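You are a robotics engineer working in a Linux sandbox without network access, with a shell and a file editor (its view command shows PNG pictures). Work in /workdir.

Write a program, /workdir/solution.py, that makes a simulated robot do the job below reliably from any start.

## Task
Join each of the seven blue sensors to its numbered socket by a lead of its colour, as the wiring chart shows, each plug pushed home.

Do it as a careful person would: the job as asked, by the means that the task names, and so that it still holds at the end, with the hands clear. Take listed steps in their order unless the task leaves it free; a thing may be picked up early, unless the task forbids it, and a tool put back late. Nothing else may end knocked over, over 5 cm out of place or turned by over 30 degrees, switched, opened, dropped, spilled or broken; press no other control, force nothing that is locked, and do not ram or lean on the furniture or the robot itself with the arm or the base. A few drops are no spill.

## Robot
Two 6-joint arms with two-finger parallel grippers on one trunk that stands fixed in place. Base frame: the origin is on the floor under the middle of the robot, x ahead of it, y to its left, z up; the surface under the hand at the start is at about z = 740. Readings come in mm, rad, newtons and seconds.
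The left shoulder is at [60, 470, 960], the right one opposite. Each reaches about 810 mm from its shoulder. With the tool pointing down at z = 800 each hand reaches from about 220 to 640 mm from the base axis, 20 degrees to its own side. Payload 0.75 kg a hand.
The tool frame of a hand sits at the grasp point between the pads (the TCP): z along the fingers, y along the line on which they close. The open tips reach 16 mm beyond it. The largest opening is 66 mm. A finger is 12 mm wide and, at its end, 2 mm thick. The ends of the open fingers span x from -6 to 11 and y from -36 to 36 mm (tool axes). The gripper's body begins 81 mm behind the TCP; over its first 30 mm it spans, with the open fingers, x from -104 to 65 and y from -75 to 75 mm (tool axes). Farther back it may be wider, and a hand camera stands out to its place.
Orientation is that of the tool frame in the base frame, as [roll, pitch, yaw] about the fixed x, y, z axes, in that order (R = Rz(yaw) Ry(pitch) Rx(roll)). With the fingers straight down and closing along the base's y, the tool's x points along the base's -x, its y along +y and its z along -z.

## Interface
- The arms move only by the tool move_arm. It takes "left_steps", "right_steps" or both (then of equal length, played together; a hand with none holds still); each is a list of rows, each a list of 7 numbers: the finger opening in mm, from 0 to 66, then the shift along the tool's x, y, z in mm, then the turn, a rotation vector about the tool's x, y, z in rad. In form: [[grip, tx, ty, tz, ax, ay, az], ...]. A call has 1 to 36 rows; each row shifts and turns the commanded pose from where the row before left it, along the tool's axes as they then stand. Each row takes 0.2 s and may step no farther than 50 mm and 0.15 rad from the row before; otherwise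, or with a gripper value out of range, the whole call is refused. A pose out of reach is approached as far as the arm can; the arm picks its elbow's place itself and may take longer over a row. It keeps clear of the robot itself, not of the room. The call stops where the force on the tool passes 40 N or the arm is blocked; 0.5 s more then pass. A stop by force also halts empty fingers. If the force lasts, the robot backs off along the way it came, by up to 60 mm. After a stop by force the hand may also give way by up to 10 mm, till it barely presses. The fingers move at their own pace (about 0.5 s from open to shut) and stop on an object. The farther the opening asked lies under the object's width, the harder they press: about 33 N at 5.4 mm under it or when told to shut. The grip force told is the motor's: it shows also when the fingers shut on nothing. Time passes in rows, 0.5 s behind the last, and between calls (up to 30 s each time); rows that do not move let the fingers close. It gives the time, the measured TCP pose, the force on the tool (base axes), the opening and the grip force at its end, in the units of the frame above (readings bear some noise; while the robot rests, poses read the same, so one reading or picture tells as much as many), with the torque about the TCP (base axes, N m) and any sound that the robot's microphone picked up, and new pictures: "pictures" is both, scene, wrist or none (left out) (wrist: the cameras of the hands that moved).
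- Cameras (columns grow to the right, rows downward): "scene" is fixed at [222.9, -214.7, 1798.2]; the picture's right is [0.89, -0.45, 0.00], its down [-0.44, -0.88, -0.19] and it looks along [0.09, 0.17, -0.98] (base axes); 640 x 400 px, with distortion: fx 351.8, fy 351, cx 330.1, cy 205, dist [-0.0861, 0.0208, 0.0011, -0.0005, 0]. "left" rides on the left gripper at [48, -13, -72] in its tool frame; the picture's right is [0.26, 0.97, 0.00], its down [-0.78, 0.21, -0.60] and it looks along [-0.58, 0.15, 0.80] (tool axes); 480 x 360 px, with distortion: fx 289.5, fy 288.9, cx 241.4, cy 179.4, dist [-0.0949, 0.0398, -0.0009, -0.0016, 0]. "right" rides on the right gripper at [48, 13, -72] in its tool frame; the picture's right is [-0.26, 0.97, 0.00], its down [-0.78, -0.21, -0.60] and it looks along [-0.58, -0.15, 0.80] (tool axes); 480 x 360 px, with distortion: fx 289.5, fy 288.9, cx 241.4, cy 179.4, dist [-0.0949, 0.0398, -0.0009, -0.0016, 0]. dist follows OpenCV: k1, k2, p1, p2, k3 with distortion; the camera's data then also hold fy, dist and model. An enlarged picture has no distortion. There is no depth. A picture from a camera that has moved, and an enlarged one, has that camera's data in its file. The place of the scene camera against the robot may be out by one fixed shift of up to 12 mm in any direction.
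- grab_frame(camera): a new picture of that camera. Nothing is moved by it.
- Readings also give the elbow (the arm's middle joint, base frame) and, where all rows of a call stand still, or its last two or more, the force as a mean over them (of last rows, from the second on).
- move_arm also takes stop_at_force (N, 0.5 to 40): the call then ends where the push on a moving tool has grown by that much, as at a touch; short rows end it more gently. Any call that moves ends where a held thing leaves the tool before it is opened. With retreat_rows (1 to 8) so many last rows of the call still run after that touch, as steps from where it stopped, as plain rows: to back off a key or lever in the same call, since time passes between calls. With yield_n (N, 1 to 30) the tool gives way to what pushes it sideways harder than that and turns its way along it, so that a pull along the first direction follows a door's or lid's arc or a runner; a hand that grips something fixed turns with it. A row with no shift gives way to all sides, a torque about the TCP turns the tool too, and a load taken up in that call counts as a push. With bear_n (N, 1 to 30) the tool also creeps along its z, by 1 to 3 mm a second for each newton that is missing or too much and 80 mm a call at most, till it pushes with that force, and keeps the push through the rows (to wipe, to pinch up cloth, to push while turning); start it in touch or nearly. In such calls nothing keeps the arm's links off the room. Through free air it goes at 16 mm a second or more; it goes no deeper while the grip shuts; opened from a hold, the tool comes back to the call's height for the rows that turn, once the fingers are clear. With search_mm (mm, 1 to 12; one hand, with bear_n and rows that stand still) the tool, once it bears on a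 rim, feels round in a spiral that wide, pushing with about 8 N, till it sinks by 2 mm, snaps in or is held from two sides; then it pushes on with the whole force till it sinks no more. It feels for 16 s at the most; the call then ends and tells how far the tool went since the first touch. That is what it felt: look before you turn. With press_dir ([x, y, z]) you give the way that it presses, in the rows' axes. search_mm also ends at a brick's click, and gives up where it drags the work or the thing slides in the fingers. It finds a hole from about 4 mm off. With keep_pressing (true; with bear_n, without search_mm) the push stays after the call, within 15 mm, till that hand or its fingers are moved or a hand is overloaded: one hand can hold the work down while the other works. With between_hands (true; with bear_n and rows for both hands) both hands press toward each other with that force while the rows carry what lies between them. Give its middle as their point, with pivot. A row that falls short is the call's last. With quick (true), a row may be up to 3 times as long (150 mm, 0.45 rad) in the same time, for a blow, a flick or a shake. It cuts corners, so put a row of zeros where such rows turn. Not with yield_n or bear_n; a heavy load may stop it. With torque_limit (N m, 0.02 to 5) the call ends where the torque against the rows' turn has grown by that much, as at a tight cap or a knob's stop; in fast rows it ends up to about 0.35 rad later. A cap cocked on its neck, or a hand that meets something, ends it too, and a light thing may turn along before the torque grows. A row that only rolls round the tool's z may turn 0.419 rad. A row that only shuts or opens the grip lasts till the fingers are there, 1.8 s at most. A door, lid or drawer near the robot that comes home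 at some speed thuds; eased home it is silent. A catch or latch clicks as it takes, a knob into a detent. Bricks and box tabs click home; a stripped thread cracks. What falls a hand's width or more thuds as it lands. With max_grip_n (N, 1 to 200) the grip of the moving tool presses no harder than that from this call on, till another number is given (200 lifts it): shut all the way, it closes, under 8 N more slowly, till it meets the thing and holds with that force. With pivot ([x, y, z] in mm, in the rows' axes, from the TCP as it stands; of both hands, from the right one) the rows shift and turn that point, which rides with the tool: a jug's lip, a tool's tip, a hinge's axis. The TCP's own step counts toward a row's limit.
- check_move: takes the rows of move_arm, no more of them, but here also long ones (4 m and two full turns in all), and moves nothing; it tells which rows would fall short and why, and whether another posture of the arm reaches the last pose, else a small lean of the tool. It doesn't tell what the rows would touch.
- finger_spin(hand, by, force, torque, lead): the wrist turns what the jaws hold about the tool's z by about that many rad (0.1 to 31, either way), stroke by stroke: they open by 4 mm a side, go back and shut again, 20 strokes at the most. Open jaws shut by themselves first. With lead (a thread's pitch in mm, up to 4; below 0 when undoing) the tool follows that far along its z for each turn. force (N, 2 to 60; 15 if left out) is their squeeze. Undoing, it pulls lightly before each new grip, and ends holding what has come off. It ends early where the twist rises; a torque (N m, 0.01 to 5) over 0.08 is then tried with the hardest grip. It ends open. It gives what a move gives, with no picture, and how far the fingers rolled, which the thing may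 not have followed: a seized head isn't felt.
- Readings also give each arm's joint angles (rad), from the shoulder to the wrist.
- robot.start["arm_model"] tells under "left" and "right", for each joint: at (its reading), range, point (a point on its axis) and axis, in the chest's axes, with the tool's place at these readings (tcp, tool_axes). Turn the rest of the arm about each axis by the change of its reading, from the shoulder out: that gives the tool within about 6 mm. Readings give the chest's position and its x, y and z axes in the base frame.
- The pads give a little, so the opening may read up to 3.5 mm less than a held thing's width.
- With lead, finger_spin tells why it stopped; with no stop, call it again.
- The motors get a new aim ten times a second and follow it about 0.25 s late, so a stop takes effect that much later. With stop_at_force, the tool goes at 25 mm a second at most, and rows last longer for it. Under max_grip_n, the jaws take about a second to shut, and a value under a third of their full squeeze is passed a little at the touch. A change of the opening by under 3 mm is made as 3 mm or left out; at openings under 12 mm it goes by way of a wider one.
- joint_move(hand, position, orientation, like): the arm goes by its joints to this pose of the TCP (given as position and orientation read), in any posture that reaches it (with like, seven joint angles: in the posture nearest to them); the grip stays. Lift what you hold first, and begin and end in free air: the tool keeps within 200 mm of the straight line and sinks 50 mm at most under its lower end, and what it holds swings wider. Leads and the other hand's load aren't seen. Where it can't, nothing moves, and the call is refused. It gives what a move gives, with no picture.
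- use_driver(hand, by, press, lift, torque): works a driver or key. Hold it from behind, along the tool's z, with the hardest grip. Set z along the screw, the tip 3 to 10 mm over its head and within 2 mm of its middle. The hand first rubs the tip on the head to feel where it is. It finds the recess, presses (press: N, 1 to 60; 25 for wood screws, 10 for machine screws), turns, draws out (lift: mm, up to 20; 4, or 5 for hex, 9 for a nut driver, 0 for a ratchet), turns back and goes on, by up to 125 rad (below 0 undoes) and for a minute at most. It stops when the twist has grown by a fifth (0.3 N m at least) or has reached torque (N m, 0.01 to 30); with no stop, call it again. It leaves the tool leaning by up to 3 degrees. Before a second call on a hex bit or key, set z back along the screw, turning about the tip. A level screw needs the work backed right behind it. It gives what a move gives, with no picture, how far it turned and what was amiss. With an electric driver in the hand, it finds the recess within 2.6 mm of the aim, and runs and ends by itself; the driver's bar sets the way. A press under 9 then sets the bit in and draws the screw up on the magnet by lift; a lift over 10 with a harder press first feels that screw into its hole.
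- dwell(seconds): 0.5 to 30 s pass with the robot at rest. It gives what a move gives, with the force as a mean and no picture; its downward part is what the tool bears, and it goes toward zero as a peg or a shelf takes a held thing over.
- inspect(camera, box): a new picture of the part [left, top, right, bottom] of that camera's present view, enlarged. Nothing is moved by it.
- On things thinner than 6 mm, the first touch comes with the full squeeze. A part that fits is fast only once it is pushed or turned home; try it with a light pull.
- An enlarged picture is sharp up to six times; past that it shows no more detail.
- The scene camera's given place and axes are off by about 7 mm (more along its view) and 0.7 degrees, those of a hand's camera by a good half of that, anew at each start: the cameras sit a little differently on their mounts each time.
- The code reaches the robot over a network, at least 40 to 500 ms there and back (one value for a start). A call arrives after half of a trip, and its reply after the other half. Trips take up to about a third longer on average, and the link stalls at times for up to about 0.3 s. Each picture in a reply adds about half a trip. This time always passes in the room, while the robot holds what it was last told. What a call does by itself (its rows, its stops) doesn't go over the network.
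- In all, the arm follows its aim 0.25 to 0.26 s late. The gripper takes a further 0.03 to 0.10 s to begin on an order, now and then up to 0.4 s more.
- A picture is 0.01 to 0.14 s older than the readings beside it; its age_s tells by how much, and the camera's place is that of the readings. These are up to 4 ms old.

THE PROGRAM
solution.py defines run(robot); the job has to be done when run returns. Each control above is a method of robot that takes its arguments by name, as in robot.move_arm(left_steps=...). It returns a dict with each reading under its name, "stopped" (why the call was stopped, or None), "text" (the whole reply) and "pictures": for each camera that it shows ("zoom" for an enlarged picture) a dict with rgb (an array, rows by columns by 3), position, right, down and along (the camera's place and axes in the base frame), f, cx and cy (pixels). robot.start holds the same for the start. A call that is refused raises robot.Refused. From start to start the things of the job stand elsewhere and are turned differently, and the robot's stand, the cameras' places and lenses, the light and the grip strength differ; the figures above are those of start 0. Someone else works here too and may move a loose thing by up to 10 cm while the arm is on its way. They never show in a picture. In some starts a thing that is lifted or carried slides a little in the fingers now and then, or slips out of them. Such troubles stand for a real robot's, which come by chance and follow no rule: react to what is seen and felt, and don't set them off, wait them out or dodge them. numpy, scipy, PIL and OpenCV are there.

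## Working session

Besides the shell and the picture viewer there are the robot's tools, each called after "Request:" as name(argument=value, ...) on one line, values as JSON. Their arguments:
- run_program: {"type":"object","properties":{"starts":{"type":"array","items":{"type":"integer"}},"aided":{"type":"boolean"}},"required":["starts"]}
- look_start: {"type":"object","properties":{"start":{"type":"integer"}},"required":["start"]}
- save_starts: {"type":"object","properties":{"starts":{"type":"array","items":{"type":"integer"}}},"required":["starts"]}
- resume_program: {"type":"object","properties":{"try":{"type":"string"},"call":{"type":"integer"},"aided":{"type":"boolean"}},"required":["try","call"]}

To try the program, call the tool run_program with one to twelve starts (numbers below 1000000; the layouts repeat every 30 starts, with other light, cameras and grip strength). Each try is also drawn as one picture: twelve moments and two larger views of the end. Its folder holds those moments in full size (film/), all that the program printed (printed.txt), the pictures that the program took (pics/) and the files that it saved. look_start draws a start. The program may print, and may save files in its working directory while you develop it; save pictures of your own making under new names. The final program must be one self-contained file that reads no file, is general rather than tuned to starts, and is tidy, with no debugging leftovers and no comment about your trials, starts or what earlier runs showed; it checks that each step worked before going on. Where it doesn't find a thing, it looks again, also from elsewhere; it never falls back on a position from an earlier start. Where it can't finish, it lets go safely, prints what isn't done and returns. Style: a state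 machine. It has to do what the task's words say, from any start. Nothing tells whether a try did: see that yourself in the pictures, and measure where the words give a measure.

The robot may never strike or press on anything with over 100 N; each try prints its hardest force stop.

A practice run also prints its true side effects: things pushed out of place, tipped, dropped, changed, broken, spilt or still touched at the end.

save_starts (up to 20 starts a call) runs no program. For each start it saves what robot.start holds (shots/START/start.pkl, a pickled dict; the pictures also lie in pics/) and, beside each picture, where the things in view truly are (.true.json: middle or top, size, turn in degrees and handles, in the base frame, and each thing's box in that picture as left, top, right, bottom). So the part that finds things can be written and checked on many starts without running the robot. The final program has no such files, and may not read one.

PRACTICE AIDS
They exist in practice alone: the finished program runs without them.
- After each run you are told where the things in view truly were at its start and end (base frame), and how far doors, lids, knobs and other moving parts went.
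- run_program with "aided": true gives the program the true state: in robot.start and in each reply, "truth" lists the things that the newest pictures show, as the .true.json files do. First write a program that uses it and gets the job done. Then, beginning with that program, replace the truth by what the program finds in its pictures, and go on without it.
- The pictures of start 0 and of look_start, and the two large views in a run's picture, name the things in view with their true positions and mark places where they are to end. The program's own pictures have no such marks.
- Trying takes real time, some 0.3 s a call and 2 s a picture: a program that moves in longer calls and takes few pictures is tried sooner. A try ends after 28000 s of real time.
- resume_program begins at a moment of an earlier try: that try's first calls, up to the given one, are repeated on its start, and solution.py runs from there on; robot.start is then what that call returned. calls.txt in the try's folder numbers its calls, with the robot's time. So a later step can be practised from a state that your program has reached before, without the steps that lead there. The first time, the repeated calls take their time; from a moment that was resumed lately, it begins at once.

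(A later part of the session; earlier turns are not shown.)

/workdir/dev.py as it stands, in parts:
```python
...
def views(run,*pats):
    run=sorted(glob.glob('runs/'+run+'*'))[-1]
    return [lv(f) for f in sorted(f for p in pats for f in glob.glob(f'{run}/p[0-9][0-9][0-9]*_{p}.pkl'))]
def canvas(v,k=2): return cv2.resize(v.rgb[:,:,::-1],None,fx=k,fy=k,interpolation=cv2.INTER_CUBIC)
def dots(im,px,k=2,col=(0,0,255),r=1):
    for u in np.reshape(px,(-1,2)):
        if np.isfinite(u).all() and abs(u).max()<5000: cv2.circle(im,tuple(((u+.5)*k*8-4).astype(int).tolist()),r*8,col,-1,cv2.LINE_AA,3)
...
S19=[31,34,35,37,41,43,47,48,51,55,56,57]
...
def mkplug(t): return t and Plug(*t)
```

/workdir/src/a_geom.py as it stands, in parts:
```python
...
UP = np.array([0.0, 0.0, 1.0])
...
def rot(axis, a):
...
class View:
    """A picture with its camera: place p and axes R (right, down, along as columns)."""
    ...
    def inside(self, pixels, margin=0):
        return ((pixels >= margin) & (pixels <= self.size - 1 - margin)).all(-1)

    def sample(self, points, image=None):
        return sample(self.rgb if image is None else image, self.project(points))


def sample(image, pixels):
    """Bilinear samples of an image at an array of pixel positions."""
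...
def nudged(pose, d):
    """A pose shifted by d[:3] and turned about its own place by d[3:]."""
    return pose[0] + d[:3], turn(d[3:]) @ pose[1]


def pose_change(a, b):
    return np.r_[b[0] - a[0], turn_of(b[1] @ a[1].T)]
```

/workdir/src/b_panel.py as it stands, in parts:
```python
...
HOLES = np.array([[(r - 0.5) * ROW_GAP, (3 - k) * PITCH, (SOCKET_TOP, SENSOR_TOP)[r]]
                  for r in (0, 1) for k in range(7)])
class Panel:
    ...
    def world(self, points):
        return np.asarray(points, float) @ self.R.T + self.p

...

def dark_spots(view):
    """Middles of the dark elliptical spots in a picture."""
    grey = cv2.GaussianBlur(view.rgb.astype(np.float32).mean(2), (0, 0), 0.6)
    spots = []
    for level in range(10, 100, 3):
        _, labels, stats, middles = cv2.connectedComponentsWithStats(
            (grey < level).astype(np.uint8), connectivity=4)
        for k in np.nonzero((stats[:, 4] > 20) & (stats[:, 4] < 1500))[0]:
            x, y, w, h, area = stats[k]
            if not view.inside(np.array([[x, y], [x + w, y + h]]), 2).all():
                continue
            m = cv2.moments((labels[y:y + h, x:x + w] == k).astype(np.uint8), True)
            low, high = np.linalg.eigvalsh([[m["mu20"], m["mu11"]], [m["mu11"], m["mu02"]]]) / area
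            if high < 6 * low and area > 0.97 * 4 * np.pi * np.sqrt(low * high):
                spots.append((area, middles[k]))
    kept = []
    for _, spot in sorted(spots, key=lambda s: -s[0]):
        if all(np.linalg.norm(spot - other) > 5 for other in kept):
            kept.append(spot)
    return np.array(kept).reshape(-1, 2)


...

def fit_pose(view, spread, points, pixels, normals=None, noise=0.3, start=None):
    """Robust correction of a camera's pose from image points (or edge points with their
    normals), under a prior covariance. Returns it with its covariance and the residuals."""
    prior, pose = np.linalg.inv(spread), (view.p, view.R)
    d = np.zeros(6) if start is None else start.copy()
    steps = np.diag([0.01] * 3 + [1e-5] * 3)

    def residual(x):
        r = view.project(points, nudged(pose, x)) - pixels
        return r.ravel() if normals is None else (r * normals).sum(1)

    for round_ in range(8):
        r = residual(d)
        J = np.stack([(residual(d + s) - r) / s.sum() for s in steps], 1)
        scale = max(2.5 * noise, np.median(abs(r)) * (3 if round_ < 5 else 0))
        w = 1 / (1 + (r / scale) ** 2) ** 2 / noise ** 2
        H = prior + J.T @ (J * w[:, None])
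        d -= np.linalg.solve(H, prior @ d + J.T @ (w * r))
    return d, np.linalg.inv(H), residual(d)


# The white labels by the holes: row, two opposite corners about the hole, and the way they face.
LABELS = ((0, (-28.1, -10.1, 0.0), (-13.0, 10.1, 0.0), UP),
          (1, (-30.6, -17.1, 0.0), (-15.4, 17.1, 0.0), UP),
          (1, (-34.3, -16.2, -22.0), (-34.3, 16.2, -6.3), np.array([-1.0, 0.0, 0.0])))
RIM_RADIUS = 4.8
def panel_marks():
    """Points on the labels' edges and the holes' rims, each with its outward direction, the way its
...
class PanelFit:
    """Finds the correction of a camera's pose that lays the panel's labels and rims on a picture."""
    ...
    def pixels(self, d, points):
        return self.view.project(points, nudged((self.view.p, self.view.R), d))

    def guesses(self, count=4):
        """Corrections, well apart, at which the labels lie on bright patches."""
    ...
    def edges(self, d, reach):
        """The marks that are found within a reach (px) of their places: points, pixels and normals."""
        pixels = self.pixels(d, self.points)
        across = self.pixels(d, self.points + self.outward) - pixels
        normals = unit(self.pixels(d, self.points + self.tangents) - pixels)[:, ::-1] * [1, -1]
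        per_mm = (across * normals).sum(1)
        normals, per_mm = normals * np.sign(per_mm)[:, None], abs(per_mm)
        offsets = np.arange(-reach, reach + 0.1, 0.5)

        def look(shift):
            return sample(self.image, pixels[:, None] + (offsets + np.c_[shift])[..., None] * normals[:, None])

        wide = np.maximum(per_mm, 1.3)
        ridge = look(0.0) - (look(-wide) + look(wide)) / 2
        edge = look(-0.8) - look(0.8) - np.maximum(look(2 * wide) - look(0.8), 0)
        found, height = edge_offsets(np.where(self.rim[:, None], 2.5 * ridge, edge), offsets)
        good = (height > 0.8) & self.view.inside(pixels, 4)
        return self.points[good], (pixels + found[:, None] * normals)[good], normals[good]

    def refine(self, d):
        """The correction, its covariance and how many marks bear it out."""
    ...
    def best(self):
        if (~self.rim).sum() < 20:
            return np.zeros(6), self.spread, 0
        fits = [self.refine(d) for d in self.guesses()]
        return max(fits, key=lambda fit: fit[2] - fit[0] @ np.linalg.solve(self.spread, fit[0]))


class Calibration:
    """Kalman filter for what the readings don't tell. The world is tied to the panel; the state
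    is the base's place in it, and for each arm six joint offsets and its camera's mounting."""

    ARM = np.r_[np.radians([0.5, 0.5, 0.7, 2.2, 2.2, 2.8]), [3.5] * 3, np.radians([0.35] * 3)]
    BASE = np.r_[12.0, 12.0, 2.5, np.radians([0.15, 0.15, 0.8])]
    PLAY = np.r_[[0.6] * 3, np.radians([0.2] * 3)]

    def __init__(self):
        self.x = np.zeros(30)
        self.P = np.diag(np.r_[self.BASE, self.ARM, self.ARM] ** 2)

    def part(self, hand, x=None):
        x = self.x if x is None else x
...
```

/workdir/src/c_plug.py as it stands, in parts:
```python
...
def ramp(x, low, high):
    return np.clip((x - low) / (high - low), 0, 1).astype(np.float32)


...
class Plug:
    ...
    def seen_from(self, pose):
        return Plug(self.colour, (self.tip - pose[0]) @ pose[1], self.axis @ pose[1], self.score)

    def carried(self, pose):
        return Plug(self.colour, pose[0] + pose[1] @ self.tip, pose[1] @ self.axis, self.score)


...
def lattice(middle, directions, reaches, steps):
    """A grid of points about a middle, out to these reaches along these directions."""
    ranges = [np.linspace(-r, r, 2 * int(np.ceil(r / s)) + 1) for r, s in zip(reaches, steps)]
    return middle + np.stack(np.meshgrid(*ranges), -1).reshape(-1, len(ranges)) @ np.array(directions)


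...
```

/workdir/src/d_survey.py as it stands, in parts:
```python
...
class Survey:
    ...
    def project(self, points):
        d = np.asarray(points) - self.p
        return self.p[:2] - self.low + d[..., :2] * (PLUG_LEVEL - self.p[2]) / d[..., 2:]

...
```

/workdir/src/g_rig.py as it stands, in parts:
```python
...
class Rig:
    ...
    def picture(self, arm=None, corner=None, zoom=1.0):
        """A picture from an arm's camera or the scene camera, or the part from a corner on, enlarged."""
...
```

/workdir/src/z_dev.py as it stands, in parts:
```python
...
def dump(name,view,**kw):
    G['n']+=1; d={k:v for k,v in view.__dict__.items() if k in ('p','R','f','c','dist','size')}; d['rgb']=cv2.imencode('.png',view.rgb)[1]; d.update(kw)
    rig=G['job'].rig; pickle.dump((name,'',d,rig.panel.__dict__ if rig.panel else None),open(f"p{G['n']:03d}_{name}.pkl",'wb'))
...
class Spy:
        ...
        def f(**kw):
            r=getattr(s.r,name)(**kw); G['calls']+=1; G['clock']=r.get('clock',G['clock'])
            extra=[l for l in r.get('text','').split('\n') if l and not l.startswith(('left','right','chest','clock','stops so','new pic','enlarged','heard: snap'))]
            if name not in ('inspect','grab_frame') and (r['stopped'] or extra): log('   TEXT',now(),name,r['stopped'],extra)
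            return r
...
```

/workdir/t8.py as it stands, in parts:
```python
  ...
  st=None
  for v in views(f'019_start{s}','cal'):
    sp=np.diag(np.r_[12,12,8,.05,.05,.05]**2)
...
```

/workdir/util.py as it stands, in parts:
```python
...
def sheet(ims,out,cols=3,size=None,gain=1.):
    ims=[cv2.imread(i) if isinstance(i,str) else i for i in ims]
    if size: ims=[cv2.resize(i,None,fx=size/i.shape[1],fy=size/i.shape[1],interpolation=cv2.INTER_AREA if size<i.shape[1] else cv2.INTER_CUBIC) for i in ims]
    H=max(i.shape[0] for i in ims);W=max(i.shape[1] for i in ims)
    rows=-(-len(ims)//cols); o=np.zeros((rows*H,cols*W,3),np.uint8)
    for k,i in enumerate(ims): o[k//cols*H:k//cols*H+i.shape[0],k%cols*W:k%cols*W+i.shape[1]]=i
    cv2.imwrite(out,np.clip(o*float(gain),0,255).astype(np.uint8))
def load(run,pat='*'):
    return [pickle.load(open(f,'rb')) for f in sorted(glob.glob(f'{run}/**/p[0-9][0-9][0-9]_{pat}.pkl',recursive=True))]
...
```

View /workdir/v/a.png

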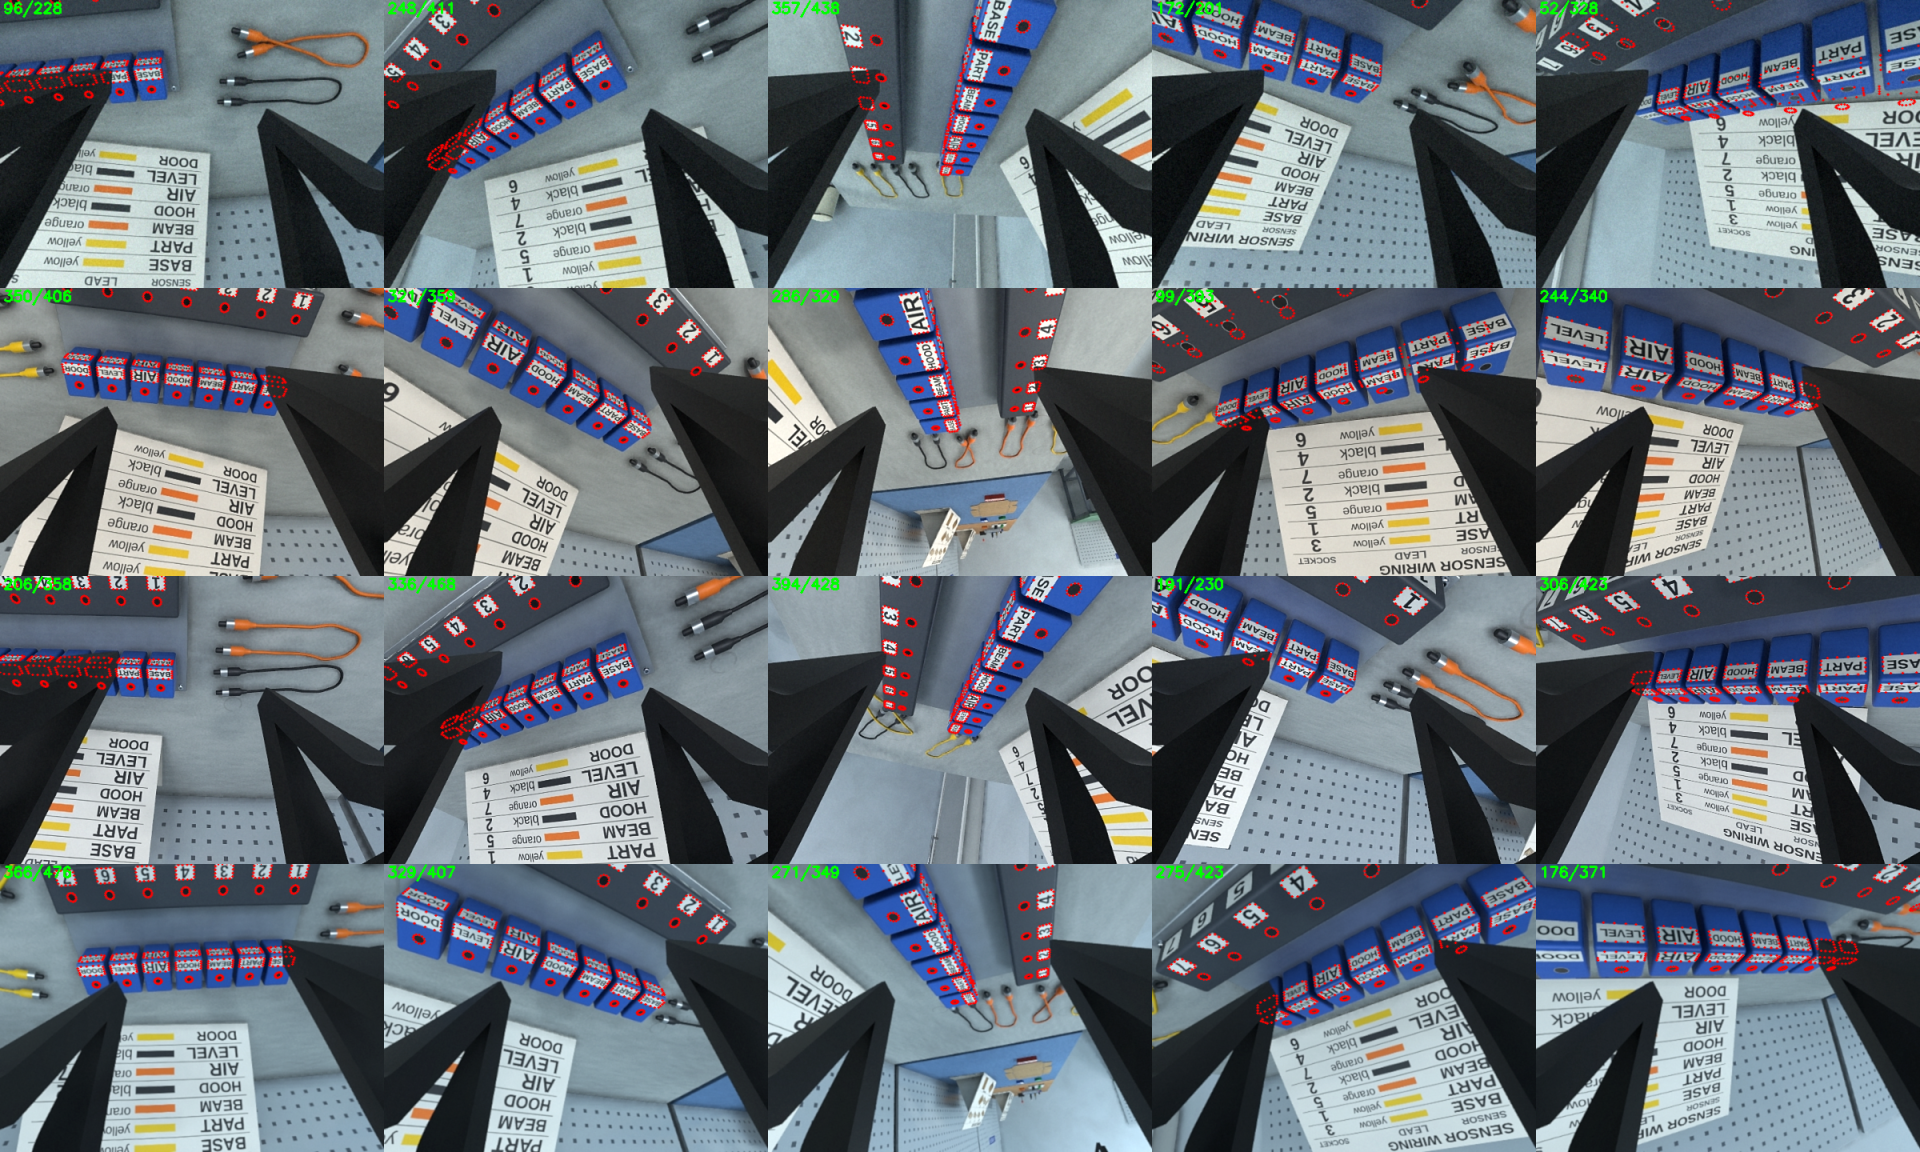

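```bash
cd /workdir && cat > t9.py <<'E'
from dev import *
import dev
D=[]
full=PanelFit.MARKS[0]
def add(v,sp):
    F=PanelFit(v,v.panel,sp); d,l,n=F.best(); ins=v.inside(F.pixels(d,F.points),4).sum()
    if n<.55*ins or n<100: print('skip',v.name,n,ins); return
    P,px,nr=F.edges(d,2); idx=np.linalg.norm(v.panel.world(full)[None]-P[:,None],axis=2).argmin(1)
    v.rgb=None; D.append((v,d,idx,px,nr))
for s in (31,34,41,43,47,51,55):
  for v in views(f'019_start{s}','cal'): add(v,np.diag(np.r_[12,12,8,.05,.05,.05]**2))
pickle.dump([(v.__dict__|{'panel':(v.panel.p,v.panel.yaw)},*r) for v,*r in D],open('v/ba.pkl','wb'))
E
timeout 550 python3 t9.py
cat > t10.py <<'E'
from dev import *
import dev
D=[]
for t,*r in pickle.load(open('v/ba.pkl','rb')):
    v=View.__new__(View); v.__dict__=t; v.panel=Panel(*t['panel']); D.append([v,*r])
names='s.x0 s.x1 s.y s.z t.x0 t.x1 t.y t.z f.x f.y f.z0 f.z1 rim gap dz'.split()
x=np.array([-28.1,-13,10.1,1e-9,-30.6,-15.4,17.1,1e-9,-34.3,16.2,-22,-6.3,4.8,115,14.])
def model(x):
    dev.LABELS=((0,(x[0],-x[2],x[3]),(x[1],x[2],x[3]),UP),(1,(x[4],-x[6],x[7]),(x[5],x[6],x[7]),UP),(1,(x[8],-x[9],x[10]),(x[8],x[9],x[11]),-np.eye(3)[0]))
    dev.RIM_RADIUS=x[12]; dev.HOLES=np.array([[(r-.5)*x[13],(3-k)*44,778+r*x[14]] for r in (0,1) for k in range(7)])
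    return dev.panel_marks()[0]
for it in range(4):
    M=model(x); Ms=[model(x+1e-3*e) for e in np.eye(len(x))]; H=np.eye(len(x))*1e-2; g=np.zeros(len(x)); rs=[]
    for e in D:
        v,d,idx,px,nr=e
        e[1],_,_=fit_pose(v,np.eye(6)*1e4,v.panel.world(M[idx]),px,nr,.3,d); d=e[1]
        res=lambda M,d:((v.project(v.panel.world(M[idx]),nudged((v.p,v.R),d))-px)*nr).sum(1)
        r=res(M,d); A=np.stack([(res(m,d)-r)/1e-3 for m in Ms],1); B=np.stack([(res(M,d+s)-r)/1e-5 for s in 1e-5*np.eye(6)],1)
        w=1/(1+(r/.5)**2); A*=w[:,None]; B*=w[:,None]; A-=B@np.linalg.lstsq(B,A,rcond=None)[0]; H+=A.T@A; g+=A.T@(w*r); rs.append(r)
    x=x-np.linalg.solve(H,g); print(np.median(abs(np.concatenate(rs))),dict(zip(names,np.round(x,2).tolist())))
E
timeout 300 python3 t10.py
```

```text
skip 014_cal 96 228
skip 018_cal 52 328
skip 022_cal 99 393
skip 014_cal 152 422
skip 015_cal 199 450
skip 017_cal 140 278
skip 018_cal 184 397
skip 024_cal 176 371
skip 024_cal 203 371
skip 015_cal 113 281
0.216736849793632 {'s.x0': -28.13, 's.x1': -12.8, 's.y': 10.27, 's.z': -0.08, 't.x0': -30.79, 't.x1': -15.21, 't.y': 17.29, 't.z': -0.05, 'f.x': -34.31, 'f.y': 16.28, 'f.z0': -21.74, 'f.z1': -5.67, 'rim': 4.81, 'gap': 115.03, 'dz': 14.07}
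0.13740876724007858 {'s.x0': -28.14, 's.x1': -12.75, 's.y': 10.3, 's.z': -0.13, 't.x0': -30.83, 't.x1': -15.16, 't.y': 17.39, 't.z': -0.09, 'f.x': -34.29, 'f.y': 16.32, 'f.z0': -21.63, 'f.z1': -5.7, 'rim': 4.81, 'gap': 115.01, 'dz': 14.24}
0.13597046068138946 {'s.x0': -28.14, 's.x1': -12.74, 's.y': 10.31, 's.z': -0.15, 't.x0': -30.84, 't.x1': -15.15, 't.y': 17.45, 't.z': -0.1, 'f.x': -34.29, 'f.y': 16.34, 'f.z0': -21.56, 'f.z1': -5.71, 'rim': 4.81, 'gap': 115.0, 'dz': 14.32}
0.13527641751739372 {'s.x0': -28.14, 's.x1': -12.73, 's.y': 10.31, 's.z': -0.15, 't.x0': -30.85, 't.x1': -15.14, 't.y': 17.48, 't.z': -0.11, 'f.x': -34.29, 'f.y': 16.35, 'f.z0': -21.51, 'f.z1': -5.71, 'rim': 4.81, 'gap': 114.99, 'dz': 14.35}
```

```bash
cd /workdir && sed -i "s/rim gap dz'/rim gap dz bias'/; s/115,14.\])/115,14.,0.])/" t10.py && python3 - <<'E'
s=open('t10.py').read()
s=s.replace("e[1],_,_=fit_pose(v,np.eye(6)*1e4,v.panel.world(M[idx]),px,nr,.3,d)","ed=(PanelFit.MARKS[3][idx]==0)*1.; px=px-nr*ed[:,None]*x[15]; e[1],_,_=fit_pose(v,np.eye(6)*1e4,v.panel.world(M[idx]),px,nr,.3,d)")
s=s.replace("w=1/(1+(r/.5)**2);","A[:,15]=ed; A[:,[3,7]]=0; w=1/(1+(r/.5)**2);").replace("range(4)","range(7)")
open('t10.py','w').write(s)
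E
timeout 300 python3 t10.py | tail -2
```

```text
0.11179324369213911 {'s.x0': -27.82, 's.x1': -13.08, 's.y': 9.87, 's.z': 0.0, 't.x0': -30.27, 't.x1': -15.65, 't.y': 17.07, 't.z': 0.0, 'f.x': -34.41, 'f.y': 15.99, 'f.z0': -20.72, 'f.z1': -5.9, 'rim': 4.8, 'gap': 115.05, 'dz': 13.55, 'bias': 0.47}
0.1119141920247178 {'s.x0': -27.82, 's.x1': -13.08, 's.y': 9.87, 's.z': 0.0, 't.x0': -30.27, 't.x1': -15.65, 't.y': 17.07, 't.z': 0.0, 'f.x': -34.41, 'f.y': 15.99, 'f.z0': -20.71, 'f.z1': -5.9, 'rim': 4.8, 'gap': 115.04, 'dz': 13.56, 'bias': 0.47}
```

```bash
cd /workdir && python3 - <<'E'
s=open('src/b_panel.py').read()
s=s.replace("(0, (-28.1, -10.1, 0.0), (-13.0, 10.1, 0.0), UP)","(0, (-27.95, -10.0, 0.0), (-12.95, 10.0, 0.0), UP)")
s=s.replace("(1, (-30.6, -17.1, 0.0), (-15.4, 17.1, 0.0), UP)","(1, (-30.5, -17.15, 0.0), (-15.5, 17.15, 0.0), UP)")
s=s.replace("(-34.3, -16.2, -22.0), (-34.3, 16.2, -6.3)","(-34.35, -16.1, -21.0), (-34.35, 16.1, -5.9)")
s=s.replace("        good = (height > 0.8)","        found -= 0.33 * ~self.rim  # white spills over its edge\n        good = (height > 0.8)")
open('src/b_panel.py','w').write(s)
E
cat > t8.py <<'E'
from dev import *
ims=[]
for v in views(sys.argv[1],*sys.argv[2].split(',')):
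    if v.f[0]>400: continue
    sp=np.diag(np.r_[3,3,3,.012,.012,.012]**2)
    t=time.time(); F=PanelFit(v,v.panel,sp); d,l,n=F.best()
    ins=v.inside(F.pixels(d,F.points),4).sum()
    b=mkplug(getattr(v,'best',None)); tip=None
    if b: tip=b.seen_from((v.p,v.R)).carried(nudged((v.p,v.R),d)).tip; tip=(tip-b.tip)
    print(v.name,n,ins,d*np.r_[1,1,1,57,57,57],np.sqrt(np.diag(l))[:3],tip,round(time.time()-t,2))
    im=canvas(v,1.3); im=np.clip(im*min(2,220/np.percentile(im,95)),0,255).astype(np.uint8); dots(im,F.pixels(d,F.points),1.3); cv2.putText(im,f'{n}/{ins}',(4,16),0,.6,(0,255,0),2); ims.append(im)
sheet(ims[:6],'v/a.png',3)
E
timeout 500 python3 t8.py 021 over,fail,end
```

```text
009_over 124 143 [ 6.94 -2.44  2.27 -0.86 -0.14  0.24] [0.07 0.06 0.06] [ 7.01 -2.37  2.55] 0.39
010_fail 140 158 [ 6.74 -2.54  2.52 -0.84 -0.22  0.24] [0.06 0.05 0.04] [ 6.84 -2.45  2.94] 0.32
012_over 126 142 [ 6.92 -2.6   2.76 -0.88 -0.19  0.23] [0.07 0.06 0.06] [ 6.99 -2.5   3.11] 0.31
013_fail 143 163 [ 6.99 -2.63  2.76 -0.83 -0.19  0.19] [0.06 0.05 0.04] [ 7.06 -2.6   3.12] 0.38
015_over 114 130 [ 6.94 -2.59  3.03 -0.87 -0.17  0.19] [0.08 0.06 0.06] [ 6.99 -2.5   3.36] 0.38
016_fail 104 118 [ 6.92 -2.66  3.21 -0.89 -0.18  0.23] [0.08 0.05 0.04] [ 6.98 -2.52  3.57] 0.29
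018_over 120 136 [ 6.94 -2.8   2.72 -0.91 -0.17  0.22] [0.07 0.06 0.05] [ 7.   -2.68  3.05] 0.26
019_fail 106 116 [ 6.89 -2.73  3.13 -0.87 -0.2   0.23] [0.08 0.05 0.04] [ 6.95 -2.58  3.51] 0.25
021_over 120 132 [ 7.26 -2.7   2.94 -0.96 -0.23  0.22] [0.08 0.07 0.05] [ 7.33 -2.57  3.34] 0.25
022_fail 97 113 [ 6.87 -2.71  3.13 -0.89 -0.14  0.22] [0.08 0.05 0.04] [ 6.92 -2.58  3.41] 0.28
024_end 65 71 [ 6.94 -2.79  3.05 -0.89 -0.09  0.38] [0.11 0.23 0.15] None 0.35
025_end 154 286 [-0.26 -1.44 -2.71  0.35 -0.52 -0.02] [0.52 0.47 0.65] None 0.32
```

View /workdir/v/a.png

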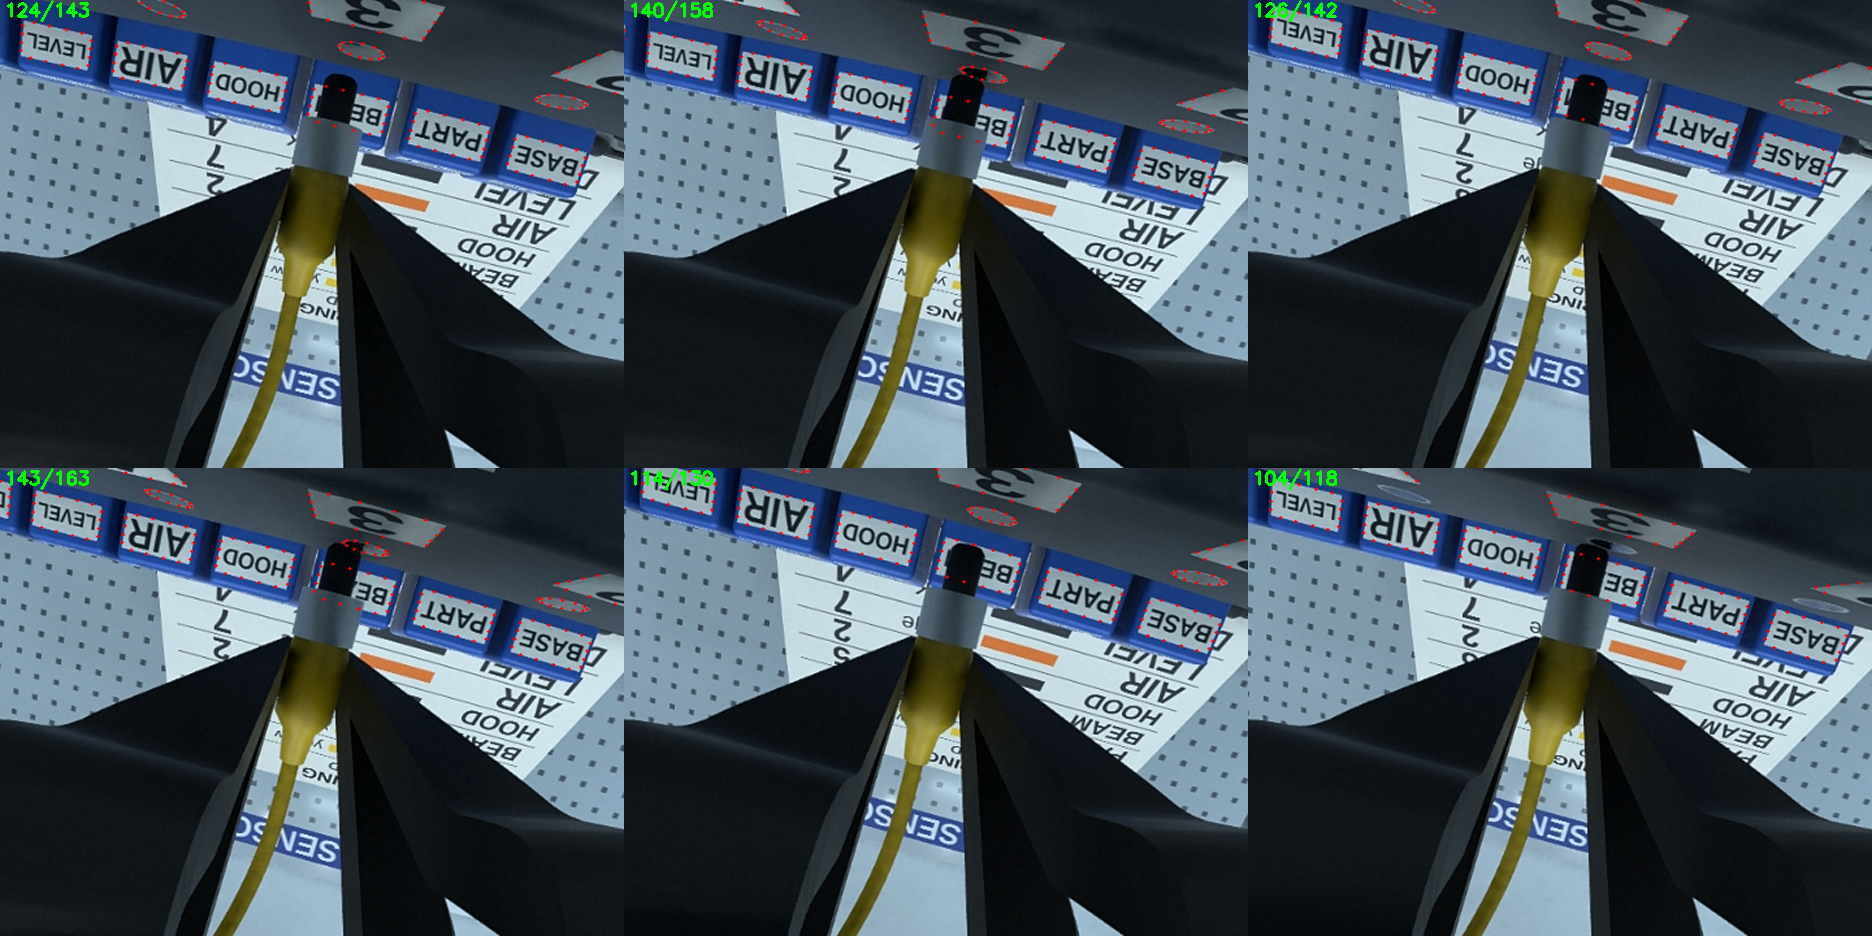

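```bash
cd /workdir && cat > t6.py <<'E'
from dev import *
ims=[]
for s in S19:
    v=views(f'019_start{s}','all')[0]; im=canvas(v,1); im=np.clip(im*min(2,220/np.percentile(im,95)),0,255).astype(np.uint8)
    cv2.putText(im,f'{s} {v.p.round()}',(4,16),0,.5,(0,255,0),1); ims.append(im)
sheet(ims,'v/a.png',3)
E
python3 t6.py
```

```text
(no output)
```

View /workdir/v/a.png

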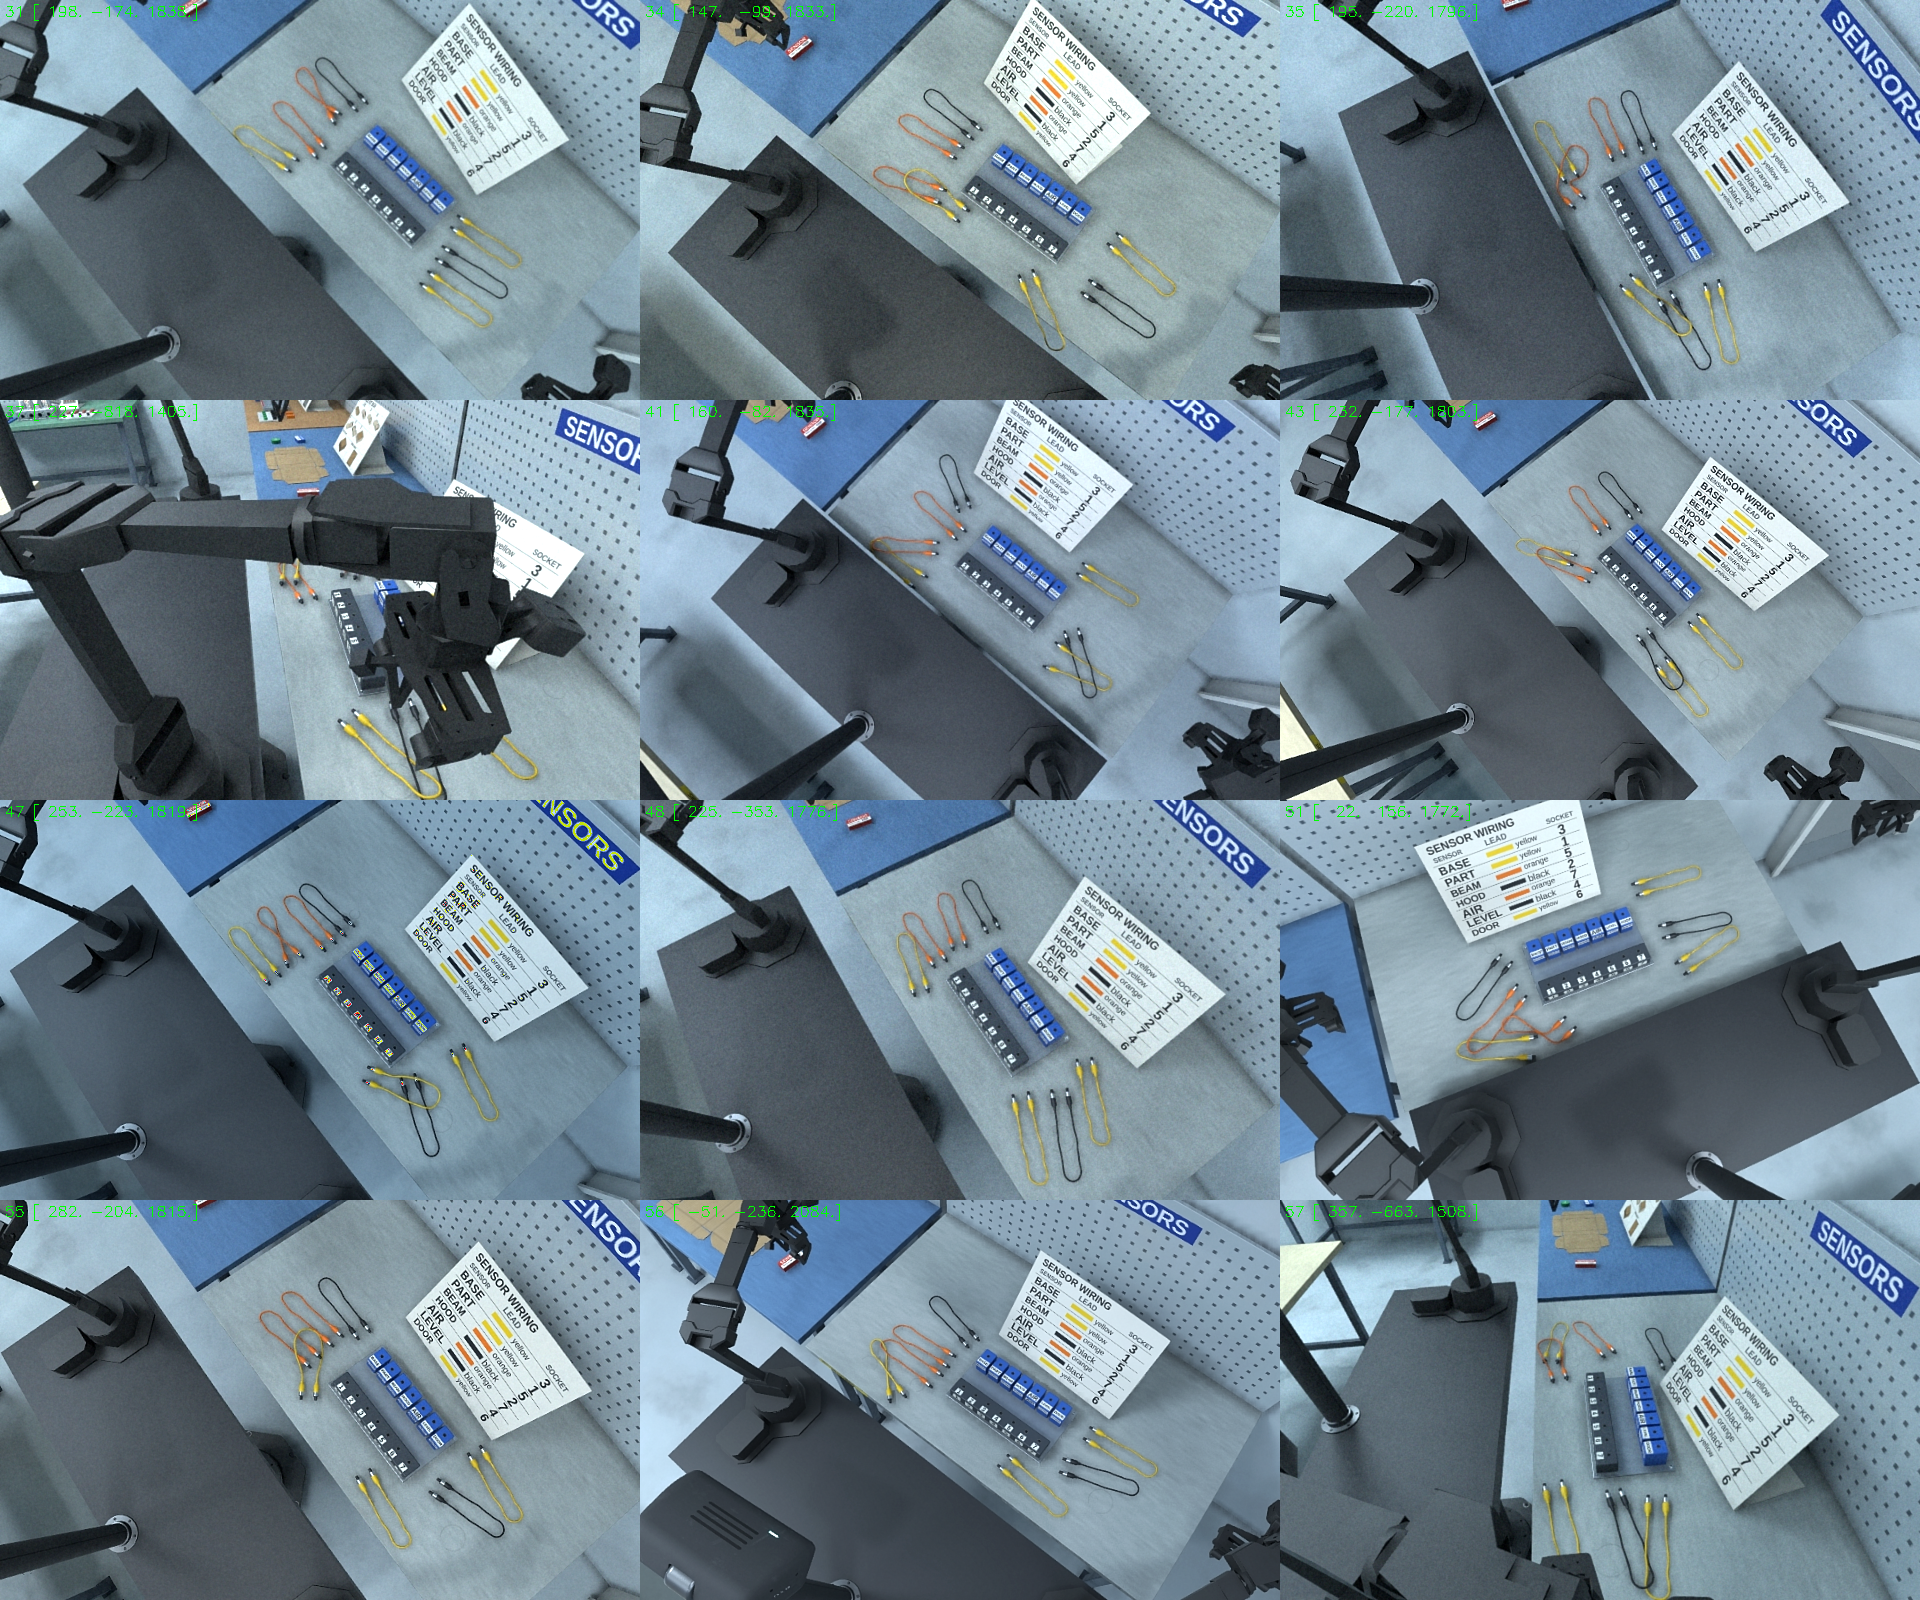

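```bash
cd /workdir && python3 - <<'E'
s=open('src/b_panel.py').read()
a=s.index('def dark_spots'); b=s.index('def fit_pose')
s=s[:a]+'''def spot_panel(view):
    """The panel's rough place, from its row of blue sensors, or None."""
    r, g, b = np.moveaxis(cv2.blur(view.rgb, (2, 2)).astype(np.float32), -1, 0)
    blue = ramp((b - r) / (b + r + 10), 0.25, 0.45) * (b > 1.25 * g)
    sensors = HOLES[7:, None]
    on = (sensors + [[10, -10, 0], [10, 10, 0], [-7, -10, 0], [-7, 10, 0]]).reshape(-1, 3)
    off = np.vstack([sensors[:, 0] + [-23, 0, 0], sensors[:, 0] + [42, 0, 0], HOLES[:7]])
    ends = sensors[[0, 6]] + [[[10, 44, 0]], [[10, -44, 0]]]
    best = 0.45, None
    middles = lattice(np.array([480.0, 0, 0]), np.eye(3)[:2], (180, 300), (5, 5))
    for yaw in np.radians([0, -6, 6, -12, 12]):
        def share(points):
            return view.sample(middles[:, None] + points.reshape(-1, 3) @ rot(2, yaw).T, blue).mean(1)

        scores = share(on) - share(off) - 0.1 * share(ends)
        if scores.max() > best[0]:
            best = scores.max(), Panel(middles[scores.argmax()], yaw)
    return best[1]


'''+s[b:]
s=s.replace('''        fits = [self.refine(d) for d in self.guesses()]
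        return max(fits, key=lambda fit: fit[2] - fit[0] @ np.linalg.solve(self.spread, fit[0]))
''','''        fits = [self.refine(d) for d in self.guesses()]
        return max(fits, key=lambda fit: fit[2] - fit[0] @ np.linalg.solve(self.spread, fit[0]))


def fit_panel(view, panel):
    """Refines a panel's place on a scene picture. Returns it with the camera's corrected pose and
    the number of marks that bear them out."""
    lever = view.p - panel.p
    ways = np.array([[-1, 0, 0, 0, 0, 0], [0, -1, 0, 0, 0, 0], [lever[1], -lever[0], 0, 0, 0, -1]], float)
    own, cameras = np.diag(np.array([8.0, 8.0, 0.04]) ** 2), np.diag(np.r_[6, 6, 10, 0.01, 0.01, 0.01] ** 2)
    spread = cameras + ways.T @ own @ ways
    d, _, count = PanelFit(view, panel, spread).best()
    change = own @ ways @ np.linalg.solve(spread, d)
    panel = Panel(panel.p[:2] + change[:2], panel.yaw + change[2])
    d, _, count = PanelFit(view, panel, cameras).refine(d - change @ ways)
    return panel, nudged((view.p, view.R), d), count
''')
open('src/b_panel.py','w').write(s)
E
cat > t6.py <<'E'
from dev import *
for s in S19:
    v=views(f'019_start{s}','all')[0]; t=time.time(); p=spot_panel(v)
    if p is None: print(s,None); continue
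    z=views(f'019_start{s}','z')[0]; old=z.panel; z.p,z.R=v.p,v.R
    q,pose,n=fit_panel(z,p)
    print(s,p.p,p.yaw,q.p,round(q.yaw*57,1),old.p,round(old.yaw*57,1),n,pose_change((v.p,v.R),pose)*[1,1,1,57,57,57],round(time.time()-t,1))
E
python3 t6.py
```

```text
Traceback (most recent call last):
  File "/workdir/t6.py", line 5, in <module>
    z=views(f'019_start{s}','z')[0]; old=z.panel; z.p,z.R=v.p,v.R
                                         ^^^^^^^
AttributeError: 'View' object has no attribute 'panel'
```

```bash
cd /workdir && sed -i "s/old=z.panel;/old=views(f'019_start{s}','cal')[0].panel;/" t6.py && python3 t6.py
```

```text
31 [545. -85.   0.] 0.0 [532.4  -91.14   0.  ] 0.5 [541.46 -80.25   0.  ] 0.2 470 [ 6.98  3.6  -7.47 -0.74  0.65  0.06] 0.8
34 [480. -45.   0.] 0.0 [475.7  -45.57   0.  ] 0.3 [478.35 -45.03   0.  ] 0.3 466 [ 2.41  0.34  2.86 -0.04  0.29 -0.02] 0.7
35 [ 400. -110.    0.] 0.0 [ 409.97 -103.51    0.  ] 0.1 [ 403.4  -108.81    0.  ] 0.2 441 [-5.62 -3.65  9.98  0.43 -0.53 -0.03] 0.7
37 None
41 [425. -40.   0.] 0.0 [421.59 -41.94   0.  ] -0.1 [425.72 -36.34   0.  ] -0.2 485 [  1.92   1.07 -14.36  -0.34   0.12   0.04] 0.8
43 [530. -45.   0.] 0.0 [527.1  -44.99   0.  ] 0.4 [531.4  -47.78   0.  ] 0.5 481 [ 1.63 -0.01 -2.92  0.2   0.27 -0.06] 0.7
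47 [ 520. -110.    0.] 0.0 [ 526.59 -107.3     0.  ] -0.1 [ 523.61 -103.48    0.  ] -0.2 452 [-3.72 -1.49  6.57 -0.18 -0.26  0.01] 0.7
48 [540. -45.   0.] 0.0 [533.89 -21.25   0.  ] -0.3 [539.51 -36.8    0.  ] 0.5 415 [  3.27 -13.4  -12.42  -0.31   0.48  -0.82] 0.7
51 [430.  60.   0.] 0.0 [431.88  52.41   0.  ] -0.3 [428.59  58.61   0.  ] -0.8 491 [-1.01  4.29  9.27 -0.65  0.02  0.28] 0.7
55 [ 525. -160.    0.] 0.0 [ 527.86 -158.33    0.  ] 0.1 [ 526.81 -157.89    0.  ] 0.2 425 [-1.6  -0.95  8.99  0.01 -0.02 -0.03] 0.7
56 [475.  20.   0.] 0.0 [479.28  10.59   0.  ] 0.5 [473.67  21.74   0.  ] -0.4 483 [-2.54  5.26  5.82 -0.96 -0.36  0.51] 0.7
57 [470. -10.   0.] 0.0 [472.76  -4.15   0.  ] 0.3 [471.74   2.3    0.  ] 0.1 491 [-1.51 -3.32 -1.36 -0.11 -0.3   0.08] 0.8
```

```bash
cd /workdir && python3 - <<'E'
import pickle
t=pickle.load(open('runs/019_start48/truth.pkl','rb')); print(type(t), len(t)); print(str(t)[:1500])
E
cat t3.py
```

```text
from dev import *
ims=[]
for s in S19:
    if s==37: continue
    vs=views(f'019_start{s}','mos'); t=time.time(); S=Survey(vs,(170,-600),(750,520)); t1=time.time()-t
    im=np.clip(S.rgb[:,:,::-1]*(130/np.median(S.rgb)),0,255).astype(np.uint8).copy()
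    for p in S.plugs:
        c={'yellow':(255,0,0),'orange':(0,160,0),'black':(0,0,255)}[p.colour]
        cv2.line(im,*[tuple((p.at(k)[:2]-S.low).astype(int).tolist()) for k in (0.,45.)],c,2)
        cv2.polylines(im,[(S.trace(p)-S.low).round().astype(np.int32)],False,c,1)
    print(s,round(t1,1),round(time.time()-t,1),len(S.plugs),' '.join(f'{p.colour[0]}{p.score:.2f}'.replace('0.','')+('/%d'%S.burden(p) if S.burden(p) else '') for p in S.plugs),flush=True)
    im=im.transpose(1,0,2)[::-1,::-1].copy(); cv2.putText(im,str(s),(4,26),0,1,(0,0,255),2); ims.append(im)
sheet(ims,'v/a.png',3,660)Traceback (most recent call last):
  File "<stdin>", line 2, in <module>
TypeError: object of type 'NoneType' has no len()
```

```bash
cd /workdir && ls shots/18 shots/18/pics; python3 - <<'E'
import json,glob
t=json.load(open(glob.glob('/workdir/shots/18/pics/*scene*.true.json')[0])); 
t=t if isinstance(t,list) else t.get('things',t)
for x in t: print(str(x)[:230])
E
```

```text
shots/18:
pics
start.pkl

shots/18/pics:
000_left.json
000_left.png
000_left.true.json
000_right.json
000_right.png
000_right.true.json
000_scene.json
000_scene.png
000_scene.true.json
{'name': 'yellow sensor lead', 'centre': [382.0, 247.0, 743.0], 'corners': [[342.0, 166.0, 747.0], [381.0, 156.0, 747.0], [415.0, 309.0, 742.0], [389.0, 324.0, 742.0]], 'top_z': 747.0, 'box': [254, 138, 286, 189]}
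{'name': 'yellow plug', 'centre': [336.0, 141.0, 747.0], 'size': [15.0, 15.0, 51.0], 'yaw': -15.0, 'tilt': 90, 'foot_top_z': [740.0, 755.0], 'box': [270, 189, 279, 207]}
{'name': 'yellow plug', 'centre': [375.0, 131.0, 747.0], 'size': [15.0, 15.0, 51.0], 'yaw': 167.0, 'tilt': 90, 'foot_top_z': [740.0, 755.0], 'box': [284, 184, 293, 201]}
{'name': 'yellow sensor lead', 'centre': [374.0, -392.0, 743.0], 'corners': [[331.0, -454.0, 742.0], [357.0, -471.0, 742.0], [425.0, -317.0, 747.0], [388.0, -302.0, 747.0]], 'top_z': 747.0, 'box': [385, 320, 420, 392]}
{'name': 'yellow plug', 'centre': [398.0, -279.0, 747.0], 'size': [15.0, 15.0, 51.0], 'yaw': 157.0, 'tilt': 90, 'foot_top_z': [740.0, 755.0], 'box': [380, 303, 389, 324]}
{'name': 'yellow plug', 'centre': [435.0, -294.0, 747.0], 'size': [15.0, 15.0, 51.0], 'yaw': -21.0, 'tilt': 90, 'foot_top_z': [740.0, 755.0], 'box': [395, 299, 404, 320]}
{'name': 'orange sensor lead', 'centre': [445.0, 304.0, 743.0], 'corners': [[424.0, 216.0, 747.0], [464.0, 216.0, 747.0], [464.0, 372.0, 742.0], [434.0, 381.0, 742.0]], 'top_z': 747.0, 'box': [280, 136, 299, 160]}
{'name': 'orange plug', 'centre': [424.0, 191.0, 747.0], 'size': [15.0, 15.0, 51.0], 'yaw': -2.0, 'tilt': 90, 'foot_top_z': [740.0, 755.0], 'box': [285, 160, 297, 176]}
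{'name': 'orange plug', 'centre': [464.0, 190.0, 747.0], 'size': [15.0, 15.0, 51.0], 'yaw': -180.0, 'tilt': 90, 'foot_top_z': [740.0, 755.0], 'box': [297, 152, 310, 168]}
{'name': 'black sensor lead', 'centre': [453.0, -433.0, 743.0], 'corners': [[405.0, -497.0, 742.0], [430.0, -508.0, 742.0], [511.0, -362.0, 747.0], [475.0, -344.0, 747.0]], 'top_z': 747.0, 'box': [422, 315, 453, 388]}
{'name': 'black plug', 'centre': [487.0, -322.0, 747.0], 'size': [15.0, 15.0, 51.0], 'yaw': 152.0, 'tilt': 90, 'foot_top_z': [740.0, 755.0], 'box': [418, 296, 426, 317]}
{'name': 'black plug', 'centre': [523.0, -340.0, 747.0], 'size': [15.0, 15.0, 51.0], 'yaw': -26.0, 'tilt': 90, 'foot_top_z': [740.0, 755.0], 'box': [433, 294, 441, 315]}
{'name': 'orange sensor lead', 'centre': [559.0, 314.0, 743.0], 'corners': [[514.0, 235.0, 747.0], [553.0, 223.0, 747.0], [596.0, 374.0, 742.0], [570.0, 391.0, 742.0]], 'top_z': 747.0, 'box': [295, 97, 323, 138]}
{'name': 'orange plug', 'centre': [507.0, 211.0, 747.0], 'size': [15.0, 15.0, 51.0], 'yaw': -18.0, 'tilt': 90, 'foot_top_z': [740.0, 755.0], 'box': [308, 138, 316, 155]}
{'name': 'orange plug', 'centre': [545.0, 199.0, 747.0], 'size': [15.0, 15.0, 51.0], 'yaw': 164.0, 'tilt': 90, 'foot_top_z': [740.0, 755.0], 'box': [321, 135, 329, 152]}
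{'name': 'black sensor lead', 'centre': [660.0, 317.0, 743.0], 'corners': [[626.0, 233.0, 747.0], [665.0, 226.0, 747.0], [687.0, 386.0, 742.0], [657.0, 389.0, 742.0]], 'top_z': 747.0, 'box': [319, 74, 353, 120]}
```

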